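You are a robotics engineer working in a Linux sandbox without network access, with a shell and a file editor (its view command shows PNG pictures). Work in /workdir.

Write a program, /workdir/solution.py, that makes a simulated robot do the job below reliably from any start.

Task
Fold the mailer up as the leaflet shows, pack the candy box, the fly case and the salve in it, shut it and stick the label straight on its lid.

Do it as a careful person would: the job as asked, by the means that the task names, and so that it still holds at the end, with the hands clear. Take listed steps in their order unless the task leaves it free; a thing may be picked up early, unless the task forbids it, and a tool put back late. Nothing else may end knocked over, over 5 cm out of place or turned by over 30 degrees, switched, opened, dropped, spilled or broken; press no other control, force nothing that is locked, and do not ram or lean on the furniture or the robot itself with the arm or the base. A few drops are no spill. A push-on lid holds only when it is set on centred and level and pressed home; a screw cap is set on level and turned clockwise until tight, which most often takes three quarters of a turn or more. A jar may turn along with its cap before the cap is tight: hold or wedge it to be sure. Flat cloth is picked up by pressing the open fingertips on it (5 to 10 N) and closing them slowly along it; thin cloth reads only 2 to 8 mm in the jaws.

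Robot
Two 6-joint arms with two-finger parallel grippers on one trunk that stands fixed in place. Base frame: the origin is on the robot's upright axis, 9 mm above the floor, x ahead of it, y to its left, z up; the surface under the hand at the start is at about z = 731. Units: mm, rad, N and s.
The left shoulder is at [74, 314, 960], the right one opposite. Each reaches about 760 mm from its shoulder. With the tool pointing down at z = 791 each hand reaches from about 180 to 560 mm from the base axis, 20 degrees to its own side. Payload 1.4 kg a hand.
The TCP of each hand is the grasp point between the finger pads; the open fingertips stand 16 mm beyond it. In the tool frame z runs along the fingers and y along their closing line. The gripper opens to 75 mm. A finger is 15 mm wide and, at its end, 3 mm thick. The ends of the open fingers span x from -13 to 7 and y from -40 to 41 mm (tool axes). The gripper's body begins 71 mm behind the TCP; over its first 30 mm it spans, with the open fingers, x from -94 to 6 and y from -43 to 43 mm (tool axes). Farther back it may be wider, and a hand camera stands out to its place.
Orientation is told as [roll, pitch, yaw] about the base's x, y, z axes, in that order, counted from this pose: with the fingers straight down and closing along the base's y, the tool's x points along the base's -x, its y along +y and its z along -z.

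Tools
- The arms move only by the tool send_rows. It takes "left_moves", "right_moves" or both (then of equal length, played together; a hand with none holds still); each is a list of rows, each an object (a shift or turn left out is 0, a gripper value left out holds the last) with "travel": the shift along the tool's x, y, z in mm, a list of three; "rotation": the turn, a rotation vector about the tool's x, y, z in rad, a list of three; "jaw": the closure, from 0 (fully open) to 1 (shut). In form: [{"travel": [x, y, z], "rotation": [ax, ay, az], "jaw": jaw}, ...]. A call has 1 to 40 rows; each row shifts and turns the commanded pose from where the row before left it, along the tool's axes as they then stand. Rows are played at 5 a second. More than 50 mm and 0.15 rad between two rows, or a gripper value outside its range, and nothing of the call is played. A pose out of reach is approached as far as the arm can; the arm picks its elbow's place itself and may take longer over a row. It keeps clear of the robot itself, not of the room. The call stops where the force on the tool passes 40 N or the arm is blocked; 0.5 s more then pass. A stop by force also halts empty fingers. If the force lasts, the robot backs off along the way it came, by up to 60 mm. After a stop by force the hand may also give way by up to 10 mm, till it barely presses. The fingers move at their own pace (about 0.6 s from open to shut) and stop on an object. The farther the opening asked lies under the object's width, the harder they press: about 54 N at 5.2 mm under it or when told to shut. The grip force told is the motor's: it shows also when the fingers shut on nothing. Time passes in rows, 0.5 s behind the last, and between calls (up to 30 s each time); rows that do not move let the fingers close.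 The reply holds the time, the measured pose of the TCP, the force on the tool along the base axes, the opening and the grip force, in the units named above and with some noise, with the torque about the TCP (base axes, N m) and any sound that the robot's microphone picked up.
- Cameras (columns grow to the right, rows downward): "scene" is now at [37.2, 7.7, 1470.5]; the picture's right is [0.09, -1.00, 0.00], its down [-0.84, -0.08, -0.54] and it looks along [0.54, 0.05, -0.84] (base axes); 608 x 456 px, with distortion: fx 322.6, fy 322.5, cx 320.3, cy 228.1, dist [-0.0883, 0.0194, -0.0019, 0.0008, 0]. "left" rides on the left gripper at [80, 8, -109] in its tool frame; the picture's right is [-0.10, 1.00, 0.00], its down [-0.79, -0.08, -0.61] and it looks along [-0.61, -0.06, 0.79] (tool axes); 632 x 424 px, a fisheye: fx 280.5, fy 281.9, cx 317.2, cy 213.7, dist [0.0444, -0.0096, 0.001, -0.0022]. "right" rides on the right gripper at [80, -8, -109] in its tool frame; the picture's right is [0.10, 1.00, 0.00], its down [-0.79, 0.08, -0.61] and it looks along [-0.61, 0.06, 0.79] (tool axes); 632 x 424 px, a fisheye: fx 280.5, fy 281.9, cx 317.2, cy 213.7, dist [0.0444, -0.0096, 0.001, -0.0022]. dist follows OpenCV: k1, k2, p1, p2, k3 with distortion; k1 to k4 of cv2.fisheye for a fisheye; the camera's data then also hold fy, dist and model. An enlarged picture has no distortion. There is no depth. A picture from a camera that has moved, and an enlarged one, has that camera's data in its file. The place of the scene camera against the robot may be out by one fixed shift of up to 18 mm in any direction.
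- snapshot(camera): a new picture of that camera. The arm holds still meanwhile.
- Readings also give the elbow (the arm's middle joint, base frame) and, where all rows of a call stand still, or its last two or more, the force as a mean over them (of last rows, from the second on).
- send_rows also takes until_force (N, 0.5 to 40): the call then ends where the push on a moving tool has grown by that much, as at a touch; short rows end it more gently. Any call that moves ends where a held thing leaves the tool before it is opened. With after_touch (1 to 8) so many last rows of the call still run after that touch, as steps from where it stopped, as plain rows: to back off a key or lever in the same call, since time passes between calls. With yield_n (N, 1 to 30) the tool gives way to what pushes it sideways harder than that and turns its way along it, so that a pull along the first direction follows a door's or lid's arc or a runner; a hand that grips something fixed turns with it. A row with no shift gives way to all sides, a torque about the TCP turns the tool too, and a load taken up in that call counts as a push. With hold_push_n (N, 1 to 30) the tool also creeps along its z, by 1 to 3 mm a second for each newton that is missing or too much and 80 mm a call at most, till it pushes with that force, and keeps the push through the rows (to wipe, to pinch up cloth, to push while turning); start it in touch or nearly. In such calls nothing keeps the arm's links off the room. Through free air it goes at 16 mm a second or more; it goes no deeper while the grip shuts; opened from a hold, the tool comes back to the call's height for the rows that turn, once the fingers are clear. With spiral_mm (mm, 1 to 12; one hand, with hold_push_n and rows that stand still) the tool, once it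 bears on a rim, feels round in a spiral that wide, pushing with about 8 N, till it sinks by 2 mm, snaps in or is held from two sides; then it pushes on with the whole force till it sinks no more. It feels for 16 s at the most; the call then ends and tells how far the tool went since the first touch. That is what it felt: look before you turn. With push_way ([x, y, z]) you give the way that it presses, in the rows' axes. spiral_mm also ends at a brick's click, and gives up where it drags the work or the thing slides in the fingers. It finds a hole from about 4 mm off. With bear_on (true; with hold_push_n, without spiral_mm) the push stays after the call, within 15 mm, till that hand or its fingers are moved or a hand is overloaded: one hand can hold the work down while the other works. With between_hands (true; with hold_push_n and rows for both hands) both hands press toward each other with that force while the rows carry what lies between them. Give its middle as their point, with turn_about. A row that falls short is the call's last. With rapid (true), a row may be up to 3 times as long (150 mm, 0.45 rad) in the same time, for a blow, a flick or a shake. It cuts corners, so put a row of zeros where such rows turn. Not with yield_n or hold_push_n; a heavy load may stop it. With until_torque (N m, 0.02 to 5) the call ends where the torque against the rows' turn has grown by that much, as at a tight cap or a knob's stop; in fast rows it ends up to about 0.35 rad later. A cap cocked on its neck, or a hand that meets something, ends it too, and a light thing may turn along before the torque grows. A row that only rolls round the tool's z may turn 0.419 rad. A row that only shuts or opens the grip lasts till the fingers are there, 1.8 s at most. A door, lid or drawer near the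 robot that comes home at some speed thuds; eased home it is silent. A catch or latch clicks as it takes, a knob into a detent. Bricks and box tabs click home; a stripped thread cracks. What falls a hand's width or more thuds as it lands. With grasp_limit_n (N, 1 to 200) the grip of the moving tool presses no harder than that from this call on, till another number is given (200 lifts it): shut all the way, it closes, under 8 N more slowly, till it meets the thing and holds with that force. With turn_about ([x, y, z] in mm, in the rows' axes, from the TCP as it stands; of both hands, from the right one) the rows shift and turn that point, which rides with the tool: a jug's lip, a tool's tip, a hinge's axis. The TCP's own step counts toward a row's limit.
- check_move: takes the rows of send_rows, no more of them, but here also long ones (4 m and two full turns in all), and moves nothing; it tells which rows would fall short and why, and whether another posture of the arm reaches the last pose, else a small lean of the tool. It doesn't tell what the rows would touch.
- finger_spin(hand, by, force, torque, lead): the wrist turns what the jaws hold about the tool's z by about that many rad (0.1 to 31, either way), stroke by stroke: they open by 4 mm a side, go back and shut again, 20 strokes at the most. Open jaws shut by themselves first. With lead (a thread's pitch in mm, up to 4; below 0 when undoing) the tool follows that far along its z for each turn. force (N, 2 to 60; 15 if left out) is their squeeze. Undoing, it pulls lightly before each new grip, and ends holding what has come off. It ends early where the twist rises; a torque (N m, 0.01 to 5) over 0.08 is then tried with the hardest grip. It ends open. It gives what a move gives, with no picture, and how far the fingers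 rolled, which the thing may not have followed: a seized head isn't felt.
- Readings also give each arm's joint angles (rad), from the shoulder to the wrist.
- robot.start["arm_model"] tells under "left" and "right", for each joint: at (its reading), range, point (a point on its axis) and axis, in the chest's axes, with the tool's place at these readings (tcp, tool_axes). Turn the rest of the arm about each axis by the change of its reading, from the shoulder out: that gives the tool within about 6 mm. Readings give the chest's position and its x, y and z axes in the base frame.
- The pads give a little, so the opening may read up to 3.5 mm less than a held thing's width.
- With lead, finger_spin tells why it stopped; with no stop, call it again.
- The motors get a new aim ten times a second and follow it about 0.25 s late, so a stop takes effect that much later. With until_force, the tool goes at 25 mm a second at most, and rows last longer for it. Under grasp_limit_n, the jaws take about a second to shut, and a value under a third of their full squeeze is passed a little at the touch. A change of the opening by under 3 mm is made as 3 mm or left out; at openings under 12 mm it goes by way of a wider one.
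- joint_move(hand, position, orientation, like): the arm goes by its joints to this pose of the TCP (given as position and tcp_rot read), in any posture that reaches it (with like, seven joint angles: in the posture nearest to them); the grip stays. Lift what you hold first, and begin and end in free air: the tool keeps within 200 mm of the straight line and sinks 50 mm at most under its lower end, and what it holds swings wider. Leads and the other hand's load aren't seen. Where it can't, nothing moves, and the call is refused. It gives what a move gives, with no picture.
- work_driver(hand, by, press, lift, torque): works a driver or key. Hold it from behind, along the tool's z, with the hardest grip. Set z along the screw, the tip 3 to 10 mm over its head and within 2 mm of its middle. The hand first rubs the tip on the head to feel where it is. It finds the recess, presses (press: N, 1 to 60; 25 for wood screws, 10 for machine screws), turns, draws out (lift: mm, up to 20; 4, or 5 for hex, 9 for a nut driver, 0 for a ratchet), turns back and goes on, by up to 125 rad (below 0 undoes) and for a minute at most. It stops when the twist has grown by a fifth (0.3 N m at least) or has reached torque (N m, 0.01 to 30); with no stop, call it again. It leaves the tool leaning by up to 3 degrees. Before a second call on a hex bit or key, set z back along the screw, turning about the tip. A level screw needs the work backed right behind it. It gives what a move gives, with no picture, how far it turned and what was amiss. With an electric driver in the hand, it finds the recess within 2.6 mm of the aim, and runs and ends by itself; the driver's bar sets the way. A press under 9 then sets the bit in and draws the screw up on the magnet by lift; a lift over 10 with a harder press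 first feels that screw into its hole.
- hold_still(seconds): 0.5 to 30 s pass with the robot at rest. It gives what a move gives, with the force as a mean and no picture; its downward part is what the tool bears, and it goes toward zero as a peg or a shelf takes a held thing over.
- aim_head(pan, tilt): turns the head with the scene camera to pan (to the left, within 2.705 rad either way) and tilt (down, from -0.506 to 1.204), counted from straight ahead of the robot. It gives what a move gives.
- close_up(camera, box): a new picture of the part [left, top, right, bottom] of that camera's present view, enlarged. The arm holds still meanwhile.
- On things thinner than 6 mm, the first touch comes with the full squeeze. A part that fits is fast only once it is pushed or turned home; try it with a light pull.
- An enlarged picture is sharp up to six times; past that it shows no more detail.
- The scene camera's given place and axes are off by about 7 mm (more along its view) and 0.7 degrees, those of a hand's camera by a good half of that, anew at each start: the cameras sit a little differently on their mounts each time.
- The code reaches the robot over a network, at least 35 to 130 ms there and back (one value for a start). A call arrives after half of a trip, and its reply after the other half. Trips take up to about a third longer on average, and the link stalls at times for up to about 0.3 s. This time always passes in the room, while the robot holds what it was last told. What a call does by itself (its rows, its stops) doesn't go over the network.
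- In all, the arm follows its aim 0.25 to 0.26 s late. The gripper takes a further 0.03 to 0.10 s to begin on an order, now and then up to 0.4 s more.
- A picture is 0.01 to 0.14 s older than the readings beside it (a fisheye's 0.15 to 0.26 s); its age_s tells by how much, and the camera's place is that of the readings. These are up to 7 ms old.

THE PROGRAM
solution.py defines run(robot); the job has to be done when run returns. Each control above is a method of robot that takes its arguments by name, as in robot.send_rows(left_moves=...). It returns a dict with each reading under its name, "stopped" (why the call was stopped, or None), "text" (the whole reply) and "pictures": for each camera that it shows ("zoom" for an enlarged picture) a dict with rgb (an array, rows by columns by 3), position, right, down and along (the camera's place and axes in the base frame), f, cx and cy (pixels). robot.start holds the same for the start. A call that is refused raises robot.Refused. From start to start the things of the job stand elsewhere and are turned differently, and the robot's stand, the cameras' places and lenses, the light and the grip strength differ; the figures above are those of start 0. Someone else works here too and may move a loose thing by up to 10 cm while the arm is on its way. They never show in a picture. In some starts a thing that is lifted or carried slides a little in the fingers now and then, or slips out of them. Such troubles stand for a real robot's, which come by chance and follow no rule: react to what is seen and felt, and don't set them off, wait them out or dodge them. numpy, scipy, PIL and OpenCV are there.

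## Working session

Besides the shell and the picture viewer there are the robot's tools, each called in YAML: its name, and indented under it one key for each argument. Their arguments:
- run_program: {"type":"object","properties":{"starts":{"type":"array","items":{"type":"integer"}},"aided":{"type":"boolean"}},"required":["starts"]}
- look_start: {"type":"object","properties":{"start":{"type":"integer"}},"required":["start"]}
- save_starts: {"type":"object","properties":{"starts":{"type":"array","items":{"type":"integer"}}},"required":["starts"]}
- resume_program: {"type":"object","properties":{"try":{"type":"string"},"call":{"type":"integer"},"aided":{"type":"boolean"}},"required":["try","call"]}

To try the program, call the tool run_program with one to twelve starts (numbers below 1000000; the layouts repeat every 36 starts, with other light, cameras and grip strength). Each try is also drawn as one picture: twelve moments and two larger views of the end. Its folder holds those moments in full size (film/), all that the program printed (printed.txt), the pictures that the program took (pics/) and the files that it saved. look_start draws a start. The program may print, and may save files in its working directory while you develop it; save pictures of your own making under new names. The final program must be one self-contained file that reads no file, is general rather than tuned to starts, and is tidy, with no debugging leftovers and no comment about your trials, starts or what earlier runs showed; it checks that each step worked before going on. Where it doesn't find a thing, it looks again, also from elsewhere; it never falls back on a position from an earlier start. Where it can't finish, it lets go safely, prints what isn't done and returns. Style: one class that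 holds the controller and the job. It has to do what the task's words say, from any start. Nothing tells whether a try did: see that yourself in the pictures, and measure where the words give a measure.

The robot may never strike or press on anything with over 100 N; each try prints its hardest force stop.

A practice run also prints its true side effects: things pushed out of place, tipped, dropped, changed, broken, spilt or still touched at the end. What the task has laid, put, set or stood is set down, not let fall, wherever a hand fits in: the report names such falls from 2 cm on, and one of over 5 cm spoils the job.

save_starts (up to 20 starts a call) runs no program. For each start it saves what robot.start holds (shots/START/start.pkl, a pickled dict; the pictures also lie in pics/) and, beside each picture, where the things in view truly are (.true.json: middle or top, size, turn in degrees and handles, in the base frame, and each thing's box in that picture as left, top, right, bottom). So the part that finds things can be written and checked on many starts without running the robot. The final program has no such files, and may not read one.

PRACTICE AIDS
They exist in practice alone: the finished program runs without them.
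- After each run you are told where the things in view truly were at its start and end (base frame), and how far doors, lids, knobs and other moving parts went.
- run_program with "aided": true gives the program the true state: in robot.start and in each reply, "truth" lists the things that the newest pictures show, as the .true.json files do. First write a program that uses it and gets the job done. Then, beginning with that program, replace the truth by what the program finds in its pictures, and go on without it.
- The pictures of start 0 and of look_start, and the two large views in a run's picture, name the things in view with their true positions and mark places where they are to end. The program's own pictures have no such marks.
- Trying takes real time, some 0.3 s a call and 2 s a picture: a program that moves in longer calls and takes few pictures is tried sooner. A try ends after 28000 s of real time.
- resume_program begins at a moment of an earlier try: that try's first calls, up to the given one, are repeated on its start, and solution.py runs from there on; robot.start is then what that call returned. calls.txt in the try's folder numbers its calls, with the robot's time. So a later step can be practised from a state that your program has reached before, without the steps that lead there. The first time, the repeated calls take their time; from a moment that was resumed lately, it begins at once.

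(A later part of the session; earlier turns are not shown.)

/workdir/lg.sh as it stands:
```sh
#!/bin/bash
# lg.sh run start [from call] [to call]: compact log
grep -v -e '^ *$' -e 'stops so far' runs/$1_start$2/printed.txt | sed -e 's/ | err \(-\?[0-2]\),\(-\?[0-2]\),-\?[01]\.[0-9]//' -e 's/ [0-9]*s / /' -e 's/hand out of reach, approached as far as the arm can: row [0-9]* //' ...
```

```bash
cd /workdir && cat c4.py
```

```text
    # Making room

    def drawbacks(self, places, needs):
        """How badly each of these frames of the mailer suits work with these needs."""
        room, least, angle = needs
        balls = np.array([np.c_[put(T, room[:, :3]), room[:, 3]] for T in places])
        centres = np.array([T[:3, 3] for T in places])
        stretch = np.max([np.linalg.norm((centres - self.arm[h]["point"][0])[:, :2], axis=1) for h in HANDS], 0)
        lacks = [25 - self.clearance(balls), 105 - put(inv(self.table), centres)[:, 0], *0.3 * (least - centres[:, :2]).T,
                 0.2 * (stretch - 500), [abs(heading(T) - angle) for T in places]]
        return np.linalg.norm(np.maximum(lacks, 0), axis=0)

    def best_place(self, needs):
        places = [frame([x, y, self.box[2, 3]], turn(UP, needs[2] + a))
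                  for x in range(380, 485, 8) for y in range(-200, 241, 8) for a in (-12, -6, 0, 6)]
        return places[np.argmin(self.drawbacks(places, needs))]

    def slide(self, goal):
        """One stroke of two fingertips that takes the flat blank toward a frame."""
        start = put(self.box, MIDDLE)
        shift, angle = put(goal, MIDDLE) - start, np.clip(heading(inv(self.box) @ goal), -45, 45)
        places = [frame(t * shift) @ about(start, UP, t * angle) @ self.box for t in (0, 0.1, 0.4, 0.7, 1)]
        self.work = frame(start + shift / 2 + 1.5 * UP)

        def best_track(hand):
            tracks = np.stack([put(inv(self.work) @ T, SPOTS) for T in places], 1) * [1, SIDE[hand], 1]
            return max((track for track in tracks if track[:, 1].mean() > 60),
                       key=lambda track: track[:, 1].min() + 5 * min(15, *(self.room(hand, self.pose(hand, p, SLIDE_TILT)) for p in track[::4])))
        self.rub({h: best_track(h) for h in HANDS}, SLIDE_TILT)
        self.box = places[-1]

    def place_blank(self):
        """Turn the blank where there is room for that, and slide it to where both hands can work on it."""
        goal = self.best_place(FOR_BLANK)
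        route, start = [goal], put(self.box, MIDDLE)
        if abs(heading(inv(self.box) @ goal)) > 40:
            spots = start + np.mgrid[-120:121:10, -120:121:10, :1].reshape(3, -1).T
            gaps = self.clearance(np.c_[spots, np.full(len(spots), 230)][:, None], robot=False)
            lacks = [15 - gaps, 150 - put(inv(self.table), spots)[:, 0], 350 - spots[:, 0], 0.1 * np.linalg.norm(spots - start, axis=1)]
            spot = spots[np.linalg.norm(np.maximum(lacks, 0), axis=0).argmin()]
            route = [frame(spot, T[:3, :3]) @ inv(frame(MIDDLE)) for T in (self.box, goal)] + route
        middles = [T @ frame(MIDDLE) for T in [self.box] + route]
        swept = np.vstack([put(between(A, B, t), RIM[::4] - MIDDLE) for A, B in zip(middles, middles[1:]) for t in steps(0, 1, 0.05)])
        for name in GOODS:
            for _ in range(3):
                thing = self.find(name)
                if np.abs(put(inv(thing), swept)[:, :2] / (np.array(PATCHES[name][0]) / 2 + 15)).max(1).min() > 1:
                    break
                self.attempt({}, self.drag, name, thing, swept)
        for stop in route:
            for _ in range(6):
                if np.linalg.norm(put(stop, RIM) - put(self.box, RIM), axis=1).max() > 18:
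                    self.attempt({}, self.slide, stop)
        if self.drawbacks([self.box], FOR_BLANK)[0] > self.drawbacks([goal], FOR_BLANK)[0] + 30:
            raise RuntimeError("the blank does not slide to its place")

    def shift(self, goal):
        """Take the mailer by its finished left side and slide it to a frame."""
        tilt = (0, 0, 30)
        self.come("left", [(-30, 110, 130), (-10, 90, 75), (-5, 90, 40)], tilt, jaw=40)
        self.go("left", (-5, 90, 40), tilt, jaw=0, rest=4, grasp_limit_n=18)
        self.box = self.work = goal
        self.go("left", (-5, 90, 40), tilt, speed=60)
        self.go("left", (-5, 90, 40), tilt, jaw=35, rest=2, grasp_limit_n=200)

    def place_box(self, needs):
        goal = self.best_place(needs)
        for _ in range(2):
            if np.subtract(*self.drawbacks([self.box, goal], needs)) > 10:
                self.attempt({}, self.shift, goal)

    def drag(self, name, thing, taken):
        """Drag a thing with a fingertip to the nearest handy spot that is clear of the other things and of these points."""
        start, others = thing[:3, 3], [self.find(other)[:3, 3] for other in GOODS if other != name and other not in self.packed]
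        shifts = np.mgrid[-240:241:20, -240:241:20, :1].reshape(3, -1).T
        shifts = shifts[np.linalg.norm(shifts, axis=1) > 25]
        spots, way = start + shifts, start + np.array([0.35, 0.7, 1])[:, None] * shifts[:, None]
        on_table, from_leaflet = put(inv(self.table), spots), put(inv(self.leaflet), spots)
        lacks = [70 - on_table[:, 0], from_leaflet[:, 1] - 340, 0.3 * (np.abs(spots[:, 0] - 400) - 90), 80 - cKDTree(taken).query(spots)[0],
                 55 - self.clearance(np.dstack([way, 0 * way[..., 0]]), robot=False), 0.1 * np.linalg.norm(shifts, axis=1)]
        lacks += [0.5 * ((70, 70, 105) - np.linalg.norm(way - other, axis=2)).max(1) for other in others]
        shifts = shifts[np.linalg.norm(np.maximum(lacks, 0), axis=0).argsort()[:200]]
        shift = next((s for s in shifts if self.grip_on(name, frame(s) @ thing, 28) is not None), shifts[0])
        self.work = frame([*start[:2], self.box[2, 3] + 15.5])
        tilts = [(yaw, inward, ahead) for yaw in (0, 50, 100, 140) for inward in (0, -20, 20) for ahead in (0, -20, 20, 35)]
        tilt = max(tilts, key=lambda t: min(30, *(self.room("left", self.pose("left", p, t)) for p in (0 * UP, shift))) - np.abs(t).sum() / 50)
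        self.note('drag', name, start[:2], shift[:2], tilt)
        self.rub({"left": np.outer([0, 0.1, 0.6, 1], shift)}, tilt)

    # Packing

    def grip_on(self, name, thing, margin=15):
        """The left hand's best grip across a thing that lies on the table, or None if there is no room for one."""
        foot = frame([*thing[:2, 3], self.box[2, 3] - 1.5], thing[:3, :3])
        grips = [foot @ frame(axes=turn(UP, a)) @ GRIP for a in range(0, 360, 30 if name == "salve" else 180)]
        grips.sort(key=lambda G: abs(heading(G @ frame(axes=DOWN)) + 40))
        return next((G for G in grips if all(self.room("left", frame(z * UP) @ G) > margin for z in (0, 80, 40))), None)

    def pack(self, name, thing):
        """Pick a thing up, after a last look from close by, and set it down in the mailer."""
        width, place = GOODS[name]
        for _ in range(3):
            self.move({"left": frame(80 * UP) @ self.grip_on(name, thing)}, 200, {"left": 75}, rest=1)
            seen = self.patch_near(self.hand_view("left"), name, thing[:3, 3], 160)
            before, thing = thing, thing if seen is None else seen
            self.note('hand sees', name, seen is not None, (thing - before)[:2, 3], round(heading(thing) - heading(before)))
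            if self.grip_on(name, thing) is None:
                return
            if np.linalg.norm((thing - before)[:3, 3]) < 15:
                break
        grip = self.grip_on(name, frame(thing[:3, 3], (before if name == "salve" else thing)[:3, :3]))
        self.move({"left": frame(25 * UP) @ grip}, 120, {"left": width + 24})
        self.settle("left")
        self.move({"left": grip}, 50)
        self.move({}, jaw={"left": 0}, rest=4, grasp_limit_n=12)
        rest = self.box @ frame(place + 0.13 * width * UP, turn(UP, -90) @ turn([1, 0, 0], 15)) @ GRIP

        def above(*offsets):
            return [frame(self.box[:3, :3] @ offset) @ rest for offset in offsets]
        for path in ([frame(45 * UP) @ grip], above((-35, 165 - place[1], 85 - place[2]), (-22, 0, 80 - place[2]), (-4, 0, 20))):
            if abs(self.opening("left") - width) > 8:
                self.move({"left": self.goal["left"] if self.opening("left") < 8 else grip}, 100)
                return self.move({}, jaw={"left": 75}, rest=3, grasp_limit_n=200)
            self.move({"left": path}, 150)
        self.settle("left")
        self.move({"left": rest}, 40, push={"left": -UP})
        self.move({}, jaw={"left": width + 12}, rest=3, grasp_limit_n=200)
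        self.move({"left": above((-18, 0, 70), (-50, 60, 120))}, 150)

    def pack_all(self):
        self.packing = True
        for name, (_, place) in GOODS.items():
            for count in range(1, 9):
                thing = self.find(name)
                if count % 3 == 0 or self.grip_on(name, thing) is None:
                    self.attempt({}, self.drag, name, thing, put(self.box, RIM[RIM_PANEL == 0]))
                    continue
                self.attempt({}, self.pack, name, thing)
                seen = self.patch_near(self.look(self.box[:3, 3], 90), name, self.box[:3, 3], 100, place[2] + 1.5, 20)
                if seen is not None and np.all(np.abs(put(inv(self.box), seen[:3, 3])[:2]) < (30, 60)):
                    self.packed.append(name)
                    break
            else:
                raise RuntimeError(f"the {name} does not get into the mailer")
        self.packing = False

    # Shutting

    def clamp(self, hand):
        """Hold the mailer down by a side."""
        self.come(hand, [(-40, 150, 120), (-30, 92, 75), (-18, 90, 43)], CLAMP_TILT, jaw=40)
        self.go(hand, (-18, 90, 43), CLAMP_TILT, jaw=0, rest=4, grasp_limit_n=18)
        self.go(hand, (-18, 90, 43), CLAMP_TILT, push=-14 * UP)

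    def unclamp(self, hand):
        self.go(hand, (-18, 90, 43), CLAMP_TILT)
        self.go(hand, (-18, 90, 43), CLAMP_TILT, jaw=30, rest=2, grasp_limit_n=200)
        self.go(hand, [(-30, 92, 75), (-45, 170, 130)], [CLAMP_TILT, (0, 0, 30)])

    def fold_wing(self, hand):
        def arc(e):
            c, s = np.cos(np.radians(e)), np.sin(np.radians(e))
            return np.array([55 - 35 * s + 5 * c, 82.2 + 35 * c + 8 * s, 108])

        def tilt(e):
            return 90, 50, np.interp(e, [0, 60], [5, 20])
        self.clamp(OTHER[hand])
        self.come(hand, [(20, 180, 150), (78, 160, 140), (75, 117, 108)], tilt(0))
        self.bend(hand, arc, [0, 20, 40, 60], tilt, 1, 5)
        self.bend(hand, arc, steps(60, 158, 24), tilt, 1.5, 4)
        self.wait(6)
        self.go(hand, [(15, 55, 110), (-6, 80, 112), (-10, 150, 150)], tilt(150))
        self.unclamp(OTHER[hand])

    def fold_tuck(self):
        """Pinch the tuck flap's right end; bearing down on the mailer, fold first the flap and then the lid with it."""
        def grip(lid, tuck, out=0.0):
            folded = about([53, 0, 58], [0, -1, 0], lid) @ about([53, 0, 158], [0, -1, 0], tuck)
            return self.box @ folded @ inv(self.box) @ self.pose("right", (53, 54 + out, 202), (90, 87 - 0.2 * out, 0), CORNER)
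        lid, tuck = self.folds["lid"] + self.folds["back"] - 90, self.folds["tuck"]
        self.move({"right": grip(lid, tuck, 70)}, 220, {"right": 44})
        self.move({"right": grip(lid, tuck)}, 80)
        self.settle("right")
        self.move({}, jaw={"right": 0}, rest=3)
        self.move({"right": [grip(lid, tuck)] + [grip(0, t) for t in steps(tuck, 114)]}, 80, push={"right": -6 * UP}, rest=12)
        self.move({"right": [grip(a, 102 - a) for a in (10, 22, 34)]}, 80, push={"right": np.outer([-4.5, -3.5, -2.8], UP)})
        self.move({"right": grip(18, 62)}, 80)
        self.move({}, jaw={"right": 30}, rest=2)
        self.move({"right": grip(18, 60, 70)}, 100)

    def steer_tuck(self):
        """One fingertip on the lid and one on the tuck flap steer the flap in; the right hand backs the mailer."""
        back = (90, 52, 0)

        def fork(a, t, push, backing=0.0, up=0.0, speed=70):
            lid = about([52, 0, 58], [0, -1, 0], a)
            near = put(lid @ about([52, 0, 157.5], [0, -1, 0], t), (54, 12, 197.5))
            ahead, _, rise = (put(lid, (54, 12, 138)) - near) * (1, 1, 2**0.5)
            jaw = np.hypot(ahead, rise)
            pose = self.pose("left", near + up * UP, (90 + np.degrees(np.arctan2(rise, ahead)), 45, 0), (7, -jaw / 2, TIP))
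            self.move({"left": pose}, speed, {"left": jaw}, {"left": push, "right": (-backing, 0, 0)})
            return near[0] - self.tip("left", (7, -jaw / 2, TIP))[0]
        lid, tuck = self.folds["lid"] + self.folds["back"] - 90, self.folds["tuck"]
        self.come("right", [(20, 170, 150), (70, 130, 130), (72, 110, 70)], back)
        self.go("left", (-40, 110, 220), (60, 35, 10), speed=220)
        fork(lid, tuck, 0 * UP, up=25, speed=120)
        self.settle("left")
        for a, t, push in ((lid + 3, tuck, (0, 0, -0.5)), (36, 68, (0, 0, -1.5)), (47, 75, (1, 0, -2))):
            fork(max(a, lid), max(t, tuck), push)
        self.go("right", (68, -8, 42), back)
        self.go("right", (60, -8, 42), back, speed=30)
        force = 1.8
        for a, t in ((50, 87), (50, 98), (51, 108), (54, 112), (66, 110)):
            lag = fork(a, t, (force, 0, -2), max(0, force - 1.2)) + max(self.tip("right")[0] - 62, 0)
            force = np.clip(force + 0.8 * lag / sum(self.give(h, (1, 0, 0)) for h in HANDS), 0, 5)
        self.move({"left": self.pose("left", (-20, -10, 78), (105, 45, 0), FAR_TIP), "right": self.pose("right", (75, 30, 60), back)},
                  60, {"left": 44}, {"left": -4 * UP})
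        self.go("right", [(65, 50, 110), (30, 190, 140)], back)

    def shut_lid(self):
        tilt = (85, 35, 0)
        if self.folds["lid"] < 64:
            self.steer_tuck()
        else:
            self.come("left", [(-30, 60, 170), (-25, 0, 115)], tilt, FAR_TIP, 44)
        self.go("left", (-28, 0, 60), tilt, FAR_TIP, 40, -8 * UP)
        self.wait(10 if self.tip("left", FAR_TIP)[2] < 68 else 0.5)
        self.go("left", [(-28, 0, 68), (-30, 30, 100), (-30, 200, 140)], tilt, FAR_TIP)

    def shut(self):
        for hand, needs in zip(HANDS, (FOR_LEFT, FOR_RIGHT)):
            self.place_box(needs)
            self.achieve(hand + " wing", 82, {hand + " wing": 93}, self.fold_wing, hand)
        self.achieve("tuck", 52, {"tuck": 65, "lid": 18}, self.fold_tuck)
        self.locked.update(["left wing", "right wing"])
        self.achieve("lid", 84, {"lid": 90, "tuck": 90}, self.shut_lid)

    # The label

    @staticmethod
    def label_grip(side, swing, label, forth=0.0, up=0.0, ahead=55):
        """The right hand's pinch on the near end of a label: its camera to one side, its fingers swung to the left."""
        spot = frame((-22 - swing / 18, -swing / 6, 0), turn(UP, swing))
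        return label @ spot @ frame([forth, 0, up], lean(90 * side, 0, ahead)) @ frame([2, 0, -TIP])

    def stick_label(self):
        """Peel the label off its feeder, lay it on the lid from its far end on, and let go once it is pinned."""
        def ease(choice):
            poses = [self.label_grip(*choice, self.feeder, *where) for where in ((-33, 7), (0, 6), (20, 85))]
            return min(12, *(self.room("right", pose) for pose in poses)) - choice[1] / 8 + choice[0] / 2

        def grip(label, *where):
            return self.label_grip(side, swing, label, *where)

        def sloping(slope, ahead, more=0.0):
            length = put(inv(grip(np.eye(4), 0, 0, 90)), (37.5, 30, 0))[2] - TIP + 4
            return grip(target, length * (1 - np.cos(np.radians(slope))) - 4, length * np.sin(np.radians(slope)) + more, ahead)
        side, swing = max(((s, a) for s in (1, -1) for a in range(0, 76, 15)), key=ease)
        self.note('label by', str(side), swing, ease((side, swing)))
        self.work = target = self.box @ frame(LABEL_PLACE)
        self.move({"right": grip(self.feeder, -30, 80)}, 200, {"right": 30})
        self.move({"right": grip(self.feeder, -33, 7)}, 120)
        self.settle("right")
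        self.move({"right": grip(self.feeder, 0, 6)}, 50)
        self.settle("right")
        self.move({}, jaw={"right": 0}, rest=3)
        self.move({"right": [grip(self.feeder @ frame(peel)) for peel in ((4, 0, 22), (17, 0, 45), (22, 0, 85))]}, 30)
        self.move({"right": sloping(35, 55, 45)}, 120)
        self.go("left", (10, 80, 50), (90, 55, 5), speed=200, jaw=0)
        self.move({"right": sloping(35, 55, 8)}, 50)
        self.settle("right")
        self.move({"right": [sloping(*way) for way in ((35, 55), (25, 60), (14, 65), (5, 67))]}, 30)
        self.dab(15, 0)
        lower = frame([0, -10 * side, 0])
        self.move({"right": grip(target, -4, 5, 67) @ lower}, 30, {"right": 20}, rest=2)
        self.move({"right": [grip(target, -24, 4, 66) @ lower, grip(target, -42, 7, 62) @ lower]}, 20)
        self.move({"right": grip(target, -40, 60)}, 120)
        self.go("left", [(15, 0, 8), (5, 60, 60)], DAB_TILT, CORNER)

    def dab(self, x, y):
        self.go("left", [(x, y + 5, 22), (x, y, 8)], DAB_TILT, CORNER, jaw=0)
        self.go("left", (x, y, -2), DAB_TILT, CORNER, 30, -6 * UP, rest=3)

    def smooth_label(self, label):
        self.work = frame(label[:3, 3], self.box[:3, :3])
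        self.go("left", (0, 60, 70), DAB_TILT, CORNER, 220)
        for x, y in ((0, 0), (-27, 0), (-28, 20), (0, 21), (28, 20), (28, -20), (0, -21), (-28, -20)):
            self.dab(x, y)
            self.go("left", (x, y, 12), DAB_TILT, CORNER, 60)

    def label_on_lid(self):
        top = put(self.box, 60 * UP)
        return self.patch_near(self.look(top, 90), "label", top, 130, -13.5)

    def label(self):
        for _ in range(3):
            self.feeder = self.find("label")
            self.attempt({}, self.stick_label)
            label = self.label_on_lid()
            if label is not None:
                break
        else:
            raise RuntimeError("the label does not get onto the lid")
        skew = heading(inv(self.box) @ label)
        self.note("label", put(inv(self.box), label[:3, 3]), round(skew, 1))
        self.attempt({}, self.smooth_label, label)
        self.achieve("lid", 84, {"lid": 90, "tuck": 90}, self.shut_lid)
        if abs(skew) > 8:
            raise RuntimeError("the label sticks askew")

    # The whole job

    def prepare(self):
        self.find_blank()
        self.find_room()
        for hand in HANDS:
            if not any(self.calibrate(hand) for _ in range(3)):
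                raise RuntimeError(f"the {hand} hand's camera does not make out the blank")
        self.recentre()
        self.find_room()
        self.feeder = self.find("label")
        self.place_blank()

    def fold_up(self):
        self.fold_walls()
        self.fold_side("left")
        self.place_box(FOR_RIGHT)
        self.fold_side("right")

    def do_job(self):
        stages = {"laying the blank ready": self.prepare, "folding it up": self.fold_up, "packing": self.pack_all,
                  "shutting the lid": self.shut, "sticking the label on": self.label}
        try:
            for name in list(stages):
                stages[name]()
                del stages[name]
        except (RuntimeError, self.robot.Refused) as trouble:
            print(f"Stopped, as {trouble}. Not done: {', '.join(stages)}.")
            with suppress(RuntimeError, self.robot.Refused):
                self.let_go()
                self.withdraw()
        else:
            print("The mailer is folded, packed, shut and labelled.")


def run(robot):
    Packer(robot).do_job()
```

```bash
cd /workdir && cat dev.py && ./lg.sh 084 12 && tail -5 runs/084_start12/calls.txt | cut -c1-300
```

```text
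import pickle, time, base64, traceback, zlib, sys
from PIL import Image
np.set_printoptions(precision=1,suppress=True,linewidth=200)
SHORT={'mailer front wall':'F','mailer back wall':'B','mailer lid':'lid','mailer tuck flap':'tuck'}
for _a,_b in (('left','L'),('right','R')):
    SHORT.update({f'mailer {_a} front ear':_b+'fe',f'mailer {_a} back ear':_b+'be',f'mailer {_a} outer wall':_b+'o',f'mailer {_a} wall top':_b+'t',f'mailer {_a} inner wall':_b+'i',f'mailer {_a} lid wing':_b+'w'})
LONG={'F':'front','B':'back','lid':'lid','tuck':'tuck',**{a+k:b+' '+v for a,b in (('L','left'),('R','right')) for k,v in dict(fe='front ear',be='back ear',w='wing',o='outer',t='top',i='inner').items()}}
class Quit(Exception): pass
class Count:
    def __init__(s,robot,n): s.r=robot; s.n=n; s.start=s.last=robot.start; s.Refused=robot.Refused
    def __getattr__(s,k):
        def f(**kw):
            s.n+=1
            try: s.last=getattr(s.r,k)(**kw)
            except s.Refused as e: print('  REFUSED',s.n,k,str(e)[:200]); raise
            if s.last.get('stopped'): print('  STOP',s.n,[f.name+':%d'%f.lineno for f in traceback.extract_stack()[-6:-2]],s.last['stopped'][:120])
            for l in s.last.get('text','').split('\n') if k in('send_rows','hold_still','joint_move') else ():
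                if not l.startswith(('left_','right_','left joints','right joints','clock','chest','head','stopped','truth','stops so')): print('  !',s.n,l[:200])
            return s.last
        return f
class Dev(Packer):
    def note(s,*a): print('  #',*a)
    def save(s,name):
        d={k:v for k,v in s.__dict__.items() if k not in('robot','pic')}
        d['state']={k:v for k,v in s.state.items() if k!='pictures'}
        d['scene']={k:v for k,v in s.scene.items() if k not in('green',)}; d['scene']['rgb']=np.zeros((456,608,0),np.uint8); d['n']=s.robot.n
        pickle.dump(d,open('%03d_%s.state'%(s.robot.n,name),'wb'))
    def look(s,*a):
        s.pic=Packer.look(s,*a); s.truth={t['name']:t for t in s.robot.last.get('truth',[])}; return s.pic
    def keep(s,tag,**more):
        p={k:v for k,v in s.pic.items() if k not in('green','rgb')}; name='v_%03d_%s'%(s.robot.n,tag)
        Image.fromarray(s.pic['rgb']).save(name+'.png'); pickle.dump(dict(pic=p,truth=s.truth,**more),open(name+'.pkl','wb'))
    def tell(s,est=True):
        old=s.__dict__.setdefault('told',{}); out=[]; m=s.truth.get('mailer')
        for k,v in SHORT.items():
            e=s.folds[LONG[v]]; t=s.truth[k]['now'] if k in s.truth else None
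            if t is None:
                if est and abs(e-old.get(v+'e',0))>6: out.append('%s~%.0f'%(v,e)); old[v+'e']=e
            elif abs(t-old.get(v,0))>1.5 or (est and abs(e-t)>9): out.append('%s=%.0f'%(v,t)+est*('~%.0f'%e)); old[v]=t; old[v+'e']=e
        if m:
            T=frame([*m['centre'][:2],0],turn(UP,m['yaw']+90))
            if not hasattr(s,'W'): s.W=s.box@inv(T)
            D=inv(s.W@T)@s.box; out.append('| err %.0f,%.0f,%.1f'%(*D[:2,3],heading(D))+(' tilt%.0f'%m['tilt'])*(m['tilt']>1))
        return ' '.join(out)+est*(' at %.0f,%.0f,%.0f'%(*s.box[:2,3],heading(s.box)))
    def survey(s,expected):
        before=dict(box=s.box,folds=dict(s.folds),expected=expected,locked=set(s.locked)); tag=s.__dict__.pop('tag','look')
        try: Packer.survey(s,expected)
        finally:
            s.keep(tag,before=before,box=s.box,folds=s.folds); print('[%d %s] %.0fs'%(s.robot.n,tag,s.robot.last.get('clock',s.state['clock'])),s.tell())
        s.save(tag)
        if tag in STOP_AT: raise Quit(tag)
    def attempt(s,expected,step,*a):
        s.tag=step.__name__+''.join('_'+str(x)[0] for x in a if not isinstance(x,np.ndarray)); Packer.attempt(s,expected,step,*a)
    def see(s,tag,r=130,at=(20,0,50)):
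        s.look(put(s.box,at),r); s.keep(tag); print('  <%d %s>'%(s.robot.n,tag),s.tell(False))
    def cam(s,h,tag):
        Image.fromarray(s.robot.snapshot(camera=h)['pictures'][h]['rgb']).save('v_%03d_%s.png'%(s.robot.n,tag))
    def rep(s,h,tag='',off=(0,0,16)):
        m=np.array([1,SIDE[h],1]); f=lambda v:','.join('%.0f'%x for x in v*m); t=put(inv(s.work)@s.tool(h),off)
        return ' '.join([tag+h[0].upper(),f(t),'e',f(t-put(inv(s.work)@s.goal[h],off)),'F',f(np.array(s.state[h+'_wrist_force'])),'w%.1f'%s.state[h+'_gripper_width']])
    def play(s,plan,*a,**k):
        Packer.play(s,plan,*a,**k)
        f=sys._getframe()
        while f.f_code.co_name in('play','move','go','come','sweep','bend','press','hold'): f=f.f_back
        t={t['name']:t for t in s.state.get('truth',[])}; old=s.__dict__.setdefault('told2',{}); new={v:t[k]['now'] for k,v in SHORT.items() if k in t}
        if 'mailer' in t: new.update(zip(('x','y','z','yaw','tilt'),(*t['mailer']['centre'],t['mailer']['yaw']+90,t['mailer']['tilt'])))
        new={k:v for k,v in new.items() if abs(v-old.get(k,0))>1.4}; old.update(new)
        open('trace.txt','a').write('%d %s:%d %s | %s\n'%(s.robot.n,f.f_code.co_name,f.f_lineno-f.f_code.co_firstlineno,'  '.join(s.rep(h) for h in plan),' '.join('%s=%.0f'%kv for kv in new.items())))
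STOP_AT=()
def run(robot):
    if STATE:
        j=Dev(Count(robot,0)) if 'arm_model' in robot.start else Dev.__new__(Dev)
        j.__dict__.update(min((pickle.loads(zlib.decompress(base64.b64decode(x))) for x in STATE),key=lambda d:abs(d['state']['clock']-robot.start['clock'])+np.abs(np.subtract(d['state']['left_position'],robot.start['left_position'])).sum())); j.robot=Count(robot,j.n)
    else: j=Dev(Count(robot,0))
    try: exp(j)
    except Exception as e: print('EXC',repr(e),[(f.name,f.lineno) for f in traceback.extract_tb(e.__traceback__)][1:])
    print(' '*3000)
def exp(j): j.do_job()
  ! 8 left (row 10: the arm would meet the robot's body; short by 13.0 mm and 0.017 rad)
  ! 9 left (row 1: the arm would meet the robot's body; short by 39.0 mm and 0.052 rad)
  REFUSED 10 joint_move it found no way there; nothing moved
Stopped, as it found no way there; nothing moved. Not done: laying the blank ready, folding it up, packing, shutting the lid, sticking the label on.
7 5.8 s snapshot
8 8.6 s send_rows
9 9.4 s send_rows
10 10.5 s send_rows
11 13.6 s send_rows
```

```bash
cd /workdir && ./lg.sh 084 5 | tail -40
```

```text
[215 bend_front] F~86 Lfe=-12~-12 Rfe=-12~-13 tilt20 at 435,19,1
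[230 lift_back] B~39 Li=68~77 at 433,20,1
[256 bend_back] B~91 Lbe~-14 Lt=6~-0 Rbe~-14 at 433,20,1
[273 fold_ear_l_1] B~79 Lbe=88~89 at 433,19,1
[290 fold_ear_l_-] F~77 Lfe=89~92 at 433,19,1
[304 nudge_walls_l] F~85 B~91 at 431,20,3
[322 pull_side_l] Lo=46~43 Li=24~37 at 431,19,3
[339 roll_side_l] Lo=51~49 Lt=28~51 Li=70~50 at 431,19,3
[354 crease_top_l] Lt=53~48 Li=64~75 at 431,19,3
!374 click
[380 seat_tab_l] Lbe=89~80 Lo=90~91 Lt=80~93 Li=100~99 at 430,20,4
[392 press_top_l] Lbe=89~80 Lt=88~102 Li=92~90 | err 3,-0,-0.3 at 430,20,3
[399 shift] F=88~89 at 418,105,8
[412 raise_inner_r] Ri~80 at 419,106,7
[429 fold_ear_r_1] Rbe~92 at 419,106,3
[447 fold_ear_r_-] Rfe~91 at 421,108,1
[466 pull_side_r] Ro~45 Ri~40 at 426,111,-0
[483 roll_side_r] Ro~52 Rt~39 Ri~57 at 427,111,-1
[497 crease_top_r] Ri~77 at 432,113,-3
!517 click
[523 seat_tab_r] Rbe~82 Ro~91 Rt~117 Ri~68 at 435,115,-4
[532 press_top_r] Ri~59 at 435,115,-4
  # hand sees candy box True [1.4 0.3] -1
[552 pack_c] Lt=86~90 Rbe~90 Rt~90 Ri~90 at 434,115,-3
  # hand sees salve True [-0.1 -0.1] -90
[571 pack_s] at 432,115,-3
  # hand sees fly case True [2.2 5.2] -2
[591 pack_f] at 432,115,-3
[599 shift] Lbe~90 Rfe=89~90 Ro=90~90 Rt=88~90 Ri=91~90 at 430,-11,4
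[622 fold_wing_l] Lw=48~92 at 427,-9,5
[629 shift] Lt=82~90 Li=98~90 Lw=48~102 at 420,103,7
  ! 633 left (row 3: the arm would meet the robot's body; short by 7.0 mm and 0.017 rad)
[654 fold_wing_r] Li=99~90 Lw=48~103 Rw~95 at 419,103,7
[668 fold_tuck] lid=3~23 tuck=59~91 Lw=47~91 at 407,102,6
  STOP 691 ['shut_lid:1509', 'go:795', 'move:694', 'play:1692'] stopped in row 5 (left hand): the held thing left the tool; the commanded pose is now the measured one
[697 shut_lid] lid=8~12 tuck=44~91 Lt=94~90 Li=85~90 Lw=44~91 at 343,124,13
[720 shut_lid] B=90~90 lid=8~84 tuck=51~81 Lw=44~91 at 380,185,13
  # label by 1 0 12.5
[743 stick_label] lid=8~90 tuck=52~82 Lw=44~91 at 429,196,11
Stopped, as the label is not to be seen. Not done: sticking the label on.
```

```bash
cd /workdir && rm -f a.png && python3 mont.py 3 600 runs/084_start5/v_599* runs/084_start5/v_622*.png runs/084_start5/v_654*.png runs/084_start5/v_668*.png runs/084_start5/v_697*.png runs/084_start5/v_720*.png 2>&1 | tail -1; ls runs/084_start5/v_599*; cat mont.py; awk '$1>=599 && $1<=722' runs/084_start5/trace.txt | cut -c1-200 | head -75
```

```text
PIL.UnidentifiedImageError: cannot identify image file 'runs/084_start5/v_599_shift.pkl'
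runs/084_start5/v_599_shift.pkl
runs/084_start5/v_599_shift.png
import sys
from PIL import Image
def mont(fs,cols=3,out='/workdir/a.png',w=608):
    ims=[Image.open(f).convert('RGB') for f in fs]
    h=int(w*0.75)
    im=Image.new('RGB',(w*cols,h*((len(ims)+cols-1)//cols)))
    for i,x in enumerate(ims):
        s=min(w/x.width,h/x.height); im.paste(x.resize((int(x.width*s),int(x.height*s)),Image.LANCZOS),(w*(i%cols),h*(i//cols)))
    im.save(out)
if __name__=='__main__': mont(sys.argv[3:],int(sys.argv[1]),w=int(sys.argv[2]))
600 clamp:2 R -40,148,120 e 0,-2,-0 F -2,3,2 w40.1 | 
601 clamp:2 R -16,85,44 e 2,-5,1 F -3,0,2 w40.1 | 
602 clamp:3 R -14,85,45 e 4,-5,2 F -1,0,2 w9.1 | y=-5
603 clamp:4 R -12,80,47 e 6,-10,4 F 1,-3,14 w9.1 | x=432
604 fold_wing:8 L 22,184,149 e 2,4,-1 F -4,-1,-1 w0.0 | 
605 fold_wing:8 L 75,119,107 e 0,2,-1 F -3,1,2 w0.0 | 
606 fold_wing:9 L 56,123,100 e -4,6,-8 F 3,0,-1 w0.0 | Lw=5
607 fold_wing:9 L 53,124,106 e 5,6,-2 F 6,2,-1 w0.0 | Lw=8
608 fold_wing:9 L 39,121,107 e 3,7,-1 F 6,1,-0 w0.0 | Lw=18
609 fold_wing:9 L 33,116,110 e 6,10,2 F 7,4,-1 w0.0 | Lw=28 z=746
610 fold_wing:9 L 24,108,108 e -3,2,0 F 2,4,1 w0.0 | Lw=46
611 fold_wing:10 L 25,102,109 e 3,5,1 F 3,2,-2 w0.0 | Lw=63
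612 fold_wing:10 L 30,95,112 e 10,11,4 F -3,6,1 w0.0 | Lw=68 tilt=2
613 fold_wing:10 L 43,89,116 e 21,16,8 F -2,8,1 w0.0 | Lw=73 Rt=91 Ri=90 y=-7 z=749
614 fold_wing:10 L 55,80,120 e 27,19,12 F -3,8,2 w0.0 | Lw=81 x=435 z=751 tilt=4
615 fold_wing:10 L 66,75,120 e 29,22,12 F -4,6,2 w0.0 | lid=-5 Lw=85 x=439 y=-11 yaw=0
617 fold_wing:12 L -10,152,149 e -0,2,-1 F -1,-1,-2 w0.0 | B=91 Lw=48 x=431 y=-9 z=745 yaw=5 tilt=1
618 unclamp:1 R -14,90,45 e 4,0,2 F -0,0,-2 w9.1 | y=-11
619 unclamp:2 R -14,90,46 e 4,-0,3 F 1,-1,-2 w30.2 | Rt=89
620 unclamp:3 R -44,168,129 e 1,-2,-1 F 1,-1,-3 w30.2 | 
621 withdraw:5 L -158,424,248 e 3,1,2 F -2,-1,-1 w0.0  R -219,370,245 e -1,-4,-1 F -3,-1,-2 w30.2 | 
623 shift:3 L -29,109,131 e 1,-1,1 F -4,4,-1 w40.1 | lid=1
624 shift:3 L -5,92,36 e -0,2,-4 F -1,-1,1 w40.1 | 
625 shift:4 L -3,92,35 e 2,2,-5 F -0,0,2 w9.1 | lid=-1 Lt=83 Li=98 Lw=73 x=439 y=-8
626 shift:6 L -10,90,36 e -5,0,-4 F -1,-1,-1 w9.1 | x=425 y=103 yaw=7
627 shift:7 L -10,90,36 e -5,0,-4 F 1,-1,-0 w35.3 | Lt=82 Lw=55
628 withdraw:5 L -135,320,249 e 2,1,3 F -4,-2,-3 w35.1 | Lw=48
630 clamp:2 L -39,154,118 e 1,4,-2 F 1,-1,2 w40.3 | 
631 clamp:2 L -17,89,44 e 1,-1,1 F -2,1,2 w40.3 | 
632 clamp:3 L -15,87,44 e 3,-3,1 F -2,1,0 w9.1 | y=100
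633 clamp:4 L -13,82,47 e 5,-8,4 F 5,-3,11 w9.1 | 
634 fold_wing:8 R 18,178,151 e -2,-2,1 F -5,1,0 w0.0 | 
635 fold_wing:8 R 77,114,112 e 2,-3,4 F -1,1,1 w0.0 | 
636 fold_wing:9 R 61,119,104 e 1,2,-4 F 7,-1,0 w0.0 | Rw=5
637 fold_wing:9 R 53,119,105 e 5,2,-3 F 7,-1,-1 w0.0 | Rw=10
638 fold_wing:9 R 40,118,105 e 4,4,-3 F 6,-0,-1 w0.0 | Rw=21
639 fold_wing:9 R 35,110,110 e 8,4,2 F 6,1,-1 w0.0 | Lbe=90 Rw=29 x=423
640 fold_wing:9 R 30,106,109 e 2,-0,1 F 3,2,1 w0.0 | Rw=39
641 fold_wing:10 R 27,102,108 e 5,5,-0 F -0,3,1 w0.0 | Rw=55
642 fold_wing:10 R 26,92,110 e 6,8,2 F -1,6,0 w0.0 | Rw=79 z=747
643 fold_wing:10 R 22,62,113 e -0,-10,5 F -4,3,0 w0.0 | lid=-3 Rw=130
644 fold_wing:10 R 27,56,113 e -1,-6,5 F -3,3,-0 w0.0 | Rw=143 z=745
645 fold_wing:10 R 33,48,110 e -4,-5,2 F -6,4,0 w0.0 | Rw=159
647 fold_wing:12 R -12,146,150 e -2,-4,-0 F 3,-2,-1 w0.0 | B=89 Rw=94
648 unclamp:1 L -16,91,45 e 2,1,2 F -2,-0,-1 w9.1 | y=103
649 unclamp:2 L -13,89,48 e 5,-1,5 F -1,-0,-2 w30.0 | 
650 unclamp:3 L -43,168,135 e 2,-2,5 F -1,-0,-2 w30.0 | 
651 withdraw:5 L -142,316,246 e 1,-0,-0 F -2,-2,-3 w30.0  R -240,475,243 e 0,-2,-4 F -2,-2,-0 w0.0 | lid=-1
655 fold_tuck:6 R 51,122,211 e -3,-0,2 F -7,-0,-0 w44.5 | 
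656 fold_tuck:7 R 54,53,211 e 0,-1,2 F 0,1,3 w44.5 | 
657 settle:9 R 54,55,208 e -0,2,-1 F -1,-0,0 w44.5 | 
658 settle:9 R 53,53,209 e -1,-1,-0 F -1,2,2 w44.5 | 
659 settle:9 R 55,55,209 e 1,2,0 F -1,-0,-1 w44.5 | 
660 settle:9 R 55,52,211 e 1,-2,2 F -1,1,0 w44.5 | 
661 fold_tuck:9 R 55,53,211 e 1,-1,2 F -1,0,0 w2.1 | 
662 fold_tuck:10 R -2,52,138 e -9,-2,1 F -2,2,6 w2.3 | lid=9 tuck=107 x=429 y=106 yaw=9
663 fold_tuck:11 R -42,57,142 e 11,4,12 F 3,-1,0 w2.5 | B=91 lid=16 tuck=90 x=413 y=95 yaw=5
664 fold_tuck:12 R -23,54,167 e 5,0,5 F -0,0,3 w2.1 | lid=4 tuck=76 y=102
665 fold_tuck:13 R -24,54,165 e 4,-0,3 F -1,-2,-1 w30.0 | tuck=65
666 fold_tuck:14 R -30,121,160 e -2,-1,-4 F 2,-0,-3 w30.0 | lid=3 tuck=59
667 withdraw:5 R -239,478,245 e -2,0,-1 F -3,-1,-2 w30.0 | 
669 steer_tuck:13 R 17,171,150 e -3,1,0 F -2,1,0 w0.0 | 
670 steer_tuck:13 R 73,109,73 e 1,-1,3 F -1,-0,2 w0.0 | 
671 steer_tuck:14 L -41,111,217 e -1,1,-3 F 0,-0,0 w30.0 | 
672 fork:6 L 5,7,169 e 6,-1,6 F -5,1,-0 w47.1  R 73,109,73 e 1,-1,3 F 0,0,1 w0.0 | lid=5
673 settle:9 L 3,6,166 e 4,-2,2 F 3,1,2 w47.1 | lid=9
674 settle:9 L 2,7,165 e 2,-2,2 F 0,0,3 w47.1 | 
675 settle:9 L 2,7,165 e 2,-1,1 F 1,-0,2 w47.1 | 
676 settle:9 L 2,7,165 e 2,-1,1 F -0,-0,2 w47.1 | 
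677 fork:6 L 23,1,164 e 28,-6,28 F 3,3,10 w48.3  R 73,109,73 e 1,-1,3 F 0,1,1 w0.0 | lid=3 tuck=72
678 fork:6 L 9,-2,156 e 27,-5,31 F 0,2,7 w48.6  R 73,109,73 e 1,-1,3 F 1,1,1 w0.0 | lid=9 tuck=74 yaw=2
679 fork:6 L 8,-15,150 e 38,-15,40 F 1,0,8 w50.2  R 73,109,73 e 1,-1,3 F 0,0,1 w0.0 | lid=12 tuck=60
680 steer_tuck:19 R 67,-10,43 e -1,-2,1 F -2,1,0 w0.0 | x=399 y=99 yaw=-1
681 steer_tuck:20 R 65,-8,41 e 5,0,-1 F 7,-4,-2 w0.0 | 
682 fork:6 L -0,-8,138 e 33,-8,32 F 1,2,7 w50.0  R 70,-7,43 e 10,1,1 F 7,-1,-1 w0.0 | 
```

```bash
cd /workdir && rm -f a.png && python3 mont.py 3 600 runs/084_start5/v_599*.png runs/084_start5/v_622*.png runs/084_start5/v_654*.png runs/084_start5/v_668*.png runs/084_start5/v_697*.png runs/084_start5/v_720*.png; cat card.py track.py
```

```text
def across(x, angle):
    """The fold about a crease that runs across the mailer at x."""
    return about([x, 0, 0], [0, -np.sign(x), 0], angle)


def alongside(y, angle):
    """The fold about a crease that runs along the mailer at y."""
    return about([0, y, 0], [np.sign(y), 0, 0], angle)


def both_halves(half):
    return half + [(x, -y) for x, y in half[::-1] if y]


# The blank's panels in its own frame (x toward the lid, y to the left): parent, fold, crease and outline.
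PANELS = {
    "base": (None, None, 0, both_halves([(-51.5, 93.3), (51.5, 93.3)])),
    "front": ("base", across, -51.5, both_halves([(-98.5, 0), (-100.5, 6.5), (-104.5, 10), (-109, 11.3), (-109, 90), (-51.5, 90)])),
    "back": ("base", across, 51.5, both_halves([(51.5, 90), (109.6, 90)])),
    "lid": ("back", across, 109.6, both_halves([(109.6, 82.2), (209.1, 82.2)])),
    "tuck": ("lid", across, 209.1, both_halves([(209.1, 76.7), (241, 76.7), (248.5, 75.2), (255, 71), (259.3, 64.5), (260.8, 56.7)])),
}
for side, s in (("left", 1), ("right", -1)):
    for name, parent, crease, outline in [
            ("front ear", "front", 90, [(-107, 90), (-105.5, 113), (-91.5, 136.5), (-58.5, 136.5), (-55, 133), (-55, 90)]),
            ("back ear", "back", 90, [(55, 90), (55, 133), (58.5, 136.5), (91.5, 136.5), (105.5, 113), (107, 90)]),
            ("wing", "lid", 82.2, [(111.5, 82.2), (116, 94.5), (124, 106), (133, 115), (146, 125), (156, 130), (185.5, 130), (202, 82.2)]),
            ("outer", "base", 93.3, [(-52.5, 93.3), (-52.5, 151.3), (52.5, 151.3), (52.5, 93.3)]),
            ("top", side + " outer", 151.3, [(-48.5, 151.3), (-48.5, 158.2), (48.5, 158.2), (48.5, 151.3)]),
            ("inner", side + " top", 158.2, [(-48.5, 158.2), (-45, 213.5), (45, 213.5), (48.5, 158.2)])]:
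        PANELS[side + " " + name] = (parent, alongside, s * crease, [(x, s * y) for x, y in outline[::s]])


def panel_frames(folds):
    """Where the folds (degrees by panel) have taken each panel from its place in the flat blank."""
    frames = {}
    for name, (parent, fold, crease, _) in PANELS.items():
        frames[name] = frames[parent] @ fold(crease, folds.get(name, 0.0)) if parent else np.eye(4)
    return frames
NAMES = list(PANELS)
PARENTS = [NAMES.index(p[0]) if p[0] else -1 for p in PANELS.values()]
TWISTS = [(p[1](p[2], 90) - p[1](p[2], -90)) / 2 if p[0] else (about([0, 0, 0], [0, 0, 1], 90) - about([0, 0, 0], [0, 0, 1], -90)) / 2
          for p in PANELS.values()]


def chart_blank():
    """A map of the panels in mm cells, and points on their outlines: place, outward normal, panel, panel beyond."""
    chart, rims = np.full((600, 600), -1, np.int8), []
    for k, panel in enumerate(PANELS.values()):
        cv2.fillPoly(chart, [np.round(np.add(panel[3], 299.5)).astype(np.int32)], k)
    for k, panel in enumerate(PANELS.values()):
        for point, normal in zip(*along_edges(np.array(panel[3], float), 6)):
            beyond = chart[tuple((point + 2 * normal + 300).astype(int)[1::-1])]
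            joined = beyond >= 0 and (PARENTS[beyond] == k or PARENTS[k] == beyond)
            rims.append((point, normal, k, beyond if joined else -1))
    return chart, *map(np.array, zip(*rims))


CHART, RIM, RIM_NORMAL, RIM_PANEL, RIM_BEYOND = chart_blank()
CARRIES = np.eye(len(NAMES), dtype=bool)
for k, parent in reversed(list(enumerate(PARENTS))[1:]):
    CARRIES[parent] |= CARRIES[k]


def shape_frames(shapes):
    """The panels' frames for rows of (heading, the folds in the order of NAMES, x, y)."""
    angles = np.radians(shapes)[:, :, None, None]
    frames = np.empty((len(shapes), len(NAMES), 4, 4))
    for k, (parent, K) in enumerate(zip(PARENTS, TWISTS)):
        frames[:, k] = np.eye(4) + np.sin(angles[:, k]) * K + (1 - np.cos(angles[:, k])) * (K @ K)
        if k:
            frames[:, k] = frames[:, parent] @ frames[:, k]
        else:
            frames[:, 0, :2, 3] = shapes[:, -2:]
    return frames


def rim_pixels(pic, T, shapes, which, hide=True):
    """Where the camera sees these rim points of each shape: pixels, outward normals, and which are in sight."""
    F = (T @ shape_frames(shapes)).astype(np.float32)
    eyes = -np.einsum("nkji,nkj->nki", F[..., :3, :3], F[..., :3, 3])
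    faces = np.sign(eyes[..., 2])
    panel, beyond = RIM_PANEL[which], RIM_BEYOND[which]
    own, face = F[:, panel, :3], faces[:, panel, None]
    P = np.einsum("npij,pj->npi", own[..., :3], RIM[which]) + own[..., 3]
    out = face * np.cross(unit(P), np.einsum("npij,pj->npi", own[..., :3], np.cross([0, 0, 1], RIM_NORMAL[which])))
    P = (P + 1.5 * np.where(beyond[:, None] < 0, face * own[..., 2], unit(out))).astype(np.float32)
    bent = np.abs(shapes[:, np.maximum(panel, beyond)]) > 45
    seen = np.linalg.norm(out, axis=2) * np.where(beyond < 0, 1, np.where(faces[:, beyond] != faces[:, panel], 0.5, 0.3 * bent))
    for k in range(len(NAMES) * hide):
        ray = P @ F[:, k, :3, :3]
        share = -eyes[:, k, None, 2] / (ray[..., 2] + 1e-6)
        cell = np.clip(eyes[:, k, None, :2] + share[..., None] * ray[..., :2] + 300, 0, 599).astype(int)
        seen *= (CHART[cell[..., 1], cell[..., 0]] != k) | (share > 0.999) | (panel == k) | (beyond == k)
    return project(pic, P), unit(out[..., :2]), seen


def edge_maps(pic):
    """For 16 outward directions, how much each pixel looks like the end of a green face."""
    def slopes(image):
        image = cv2.GaussianBlur(image, (0, 0), 0.9)
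        return cv2.cartToPolar(*[cv2.Sobel(image, -1, *d) / 8 for d in ((1, 0), (0, 1))])
    green = np.clip((greenness(pic) + 0.03) / 0.17, 0, 1)
    fall, rise = slopes(green)
    shade, lighter = slopes(np.log(pic["rgb"][..., 1] + np.float32(15)))
    shade = 0.6 * cv2.erode(green, np.ones((3, 3))) * shade**2 / (shade**2 + 0.04**2)
    return np.array([3 * fall * np.maximum(-np.cos(rise - way), 0)**6 + shade * np.cos(lighter - way)**6
                     for way in np.arange(16, dtype=np.float32) * np.float32(np.pi / 8)])


def look_up(maps, pixels, normals):
    ways = np.round(np.arctan2(normals[..., 1], normals[..., 0]) * 8 / np.pi).astype(int) % 16
    u, v = np.moveaxis(np.clip(pixels + 0.5, 0, [maps.shape[2] - 1, maps.shape[1] - 1]).astype(int), -1, 0)
    return maps[ways, v, u]


def fit_shape(pic, T, guess, spreads, shift=40, swing=12):
    """The mailer's shape that suits the picture best, each fold within its spread of the guess."""
    scale = pic["f"] / T[2, 3]
    sharp = edge_maps(pic)
    width = 1 + 2 * round(1.5 * scale)
    bare = cv2.erode((greenness(pic) < -0.05).astype(np.float32), np.ones((2 * width + 1, 2 * width + 1)))
    soft = np.array([cv2.blur(cv2.dilate(m, np.ones((width, width))) - 0.2 - 0.5 * bare, (width, width)) for m in sharp])
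    soft[:, [0, -1]] = soft[:, :, [0, -1]] = 0
    everything = np.ones(len(RIM), bool)
    shape = guess.copy()

    def place(which, shift, swing):
        shapes = np.tile(shape, (2 * (swing // 2) + 1, 1))
        shapes[:, 0] += np.linspace(-swing, swing, len(shapes))
        moves = np.mgrid[-shift:shift + 1:2.5, -shift:shift + 1:2.5].reshape(2, -1).T
        best = []
        for turned in shapes:
            three = np.tile(turned, (3, 1))
            three[1:, -2:] += np.eye(2)
            p, n, seen = rim_pixels(pic, T, three, which)
            shown = seen[0] > 0
            scores = look_up(soft, p[0, shown] + np.tensordot(moves, (p[1:] - p[0])[:, shown], 1), n[0, shown]) @ seen[0, shown]
            turned[-2:] += moves[scores.argmax()]
            best.append(scores.max())
        return shapes[np.argmax(best)]

    def swivel(k, which):
        reach = np.ptp(RIM[which], axis=0)[int(PANELS[NAMES[k]][1] is alongside)] + 20
        angles = np.arange(max(guess[k] - spreads[k], -25), min(guess[k] + spreads[k], 165), 170 / reach)
        shapes = np.tile(shape, (len(angles) + 1, 1))
        shapes[1:, k] = angles
        p, n, seen = rim_pixels(pic, T, shapes, which)
        return shapes[np.argmax((look_up(soft, p, n) * seen).sum(1) - 2 * np.abs(shapes[:, k] - guess[k]) / spreads[k])]

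    def refine(which, reach):
        p, n, seen = (a[0] for a in rim_pixels(pic, T, shape[None], everything))
        offsets = np.arange(-reach * scale, reach * scale + 0.1, 0.5)
        profile = cv2.blur(look_up(sharp, p[:, None] + offsets[:, None] * n[:, None], n[:, None]), (3, 1))
        peak = np.argmax(profile * (1 - 0.4 * (offsets / offsets[0])**2), 1)
        weight = np.minimum(profile[np.arange(len(p)), peak], 0.7)
        found = (seen > 0) & (weight > 0.2)
        target = p[found] + offsets[peak[found], None] * n[found]
        moved = rim_pixels(pic, T, np.vstack([shape, shape + 0.05 * np.eye(len(shape))]), found, hide=False)[0]
        miss = np.sum((moved - target) * n[found], 2) / scale
        J = np.clip((miss[1:] - miss[0]) / 0.05, -6, 6)
        w = (seen * weight)[found] / (1 + (3 * miss[0] / reach)**2)
        prior = np.r_[0, (3 / spreads[1:])**2, 0, 0]
        step = np.linalg.solve(J * w @ J.T + np.diag(prior + 0.02), prior * (guess - shape) - J * w @ miss[0])
        return shape + step, np.bincount(RIM_PANEL, seen * found, len(NAMES)), np.bincount(RIM_PANEL, seen, len(NAMES))

    unsure = spreads > 30
    known = ~CARRIES[unsure].any(0)
    shape = place(known[RIM_PANEL], shift, swing)
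    for k in np.flatnonzero(spreads > 5)[0:]:
        unsure[k] = False
        known = ~CARRIES[unsure].any(0)
        shape = swivel(k, (CARRIES[k] & known)[RIM_PANEL])
    shape = refine(everything, 4)[0]
    shape = place(everything, 10, 2)
    for k in np.flatnonzero(spreads > 5):
        shape = swivel(k, CARRIES[k][RIM_PANEL])
    for reach in (4, 3, 2, 2):
        shape, found, seen = refine(everything, reach)
    return shape, found, seen
```

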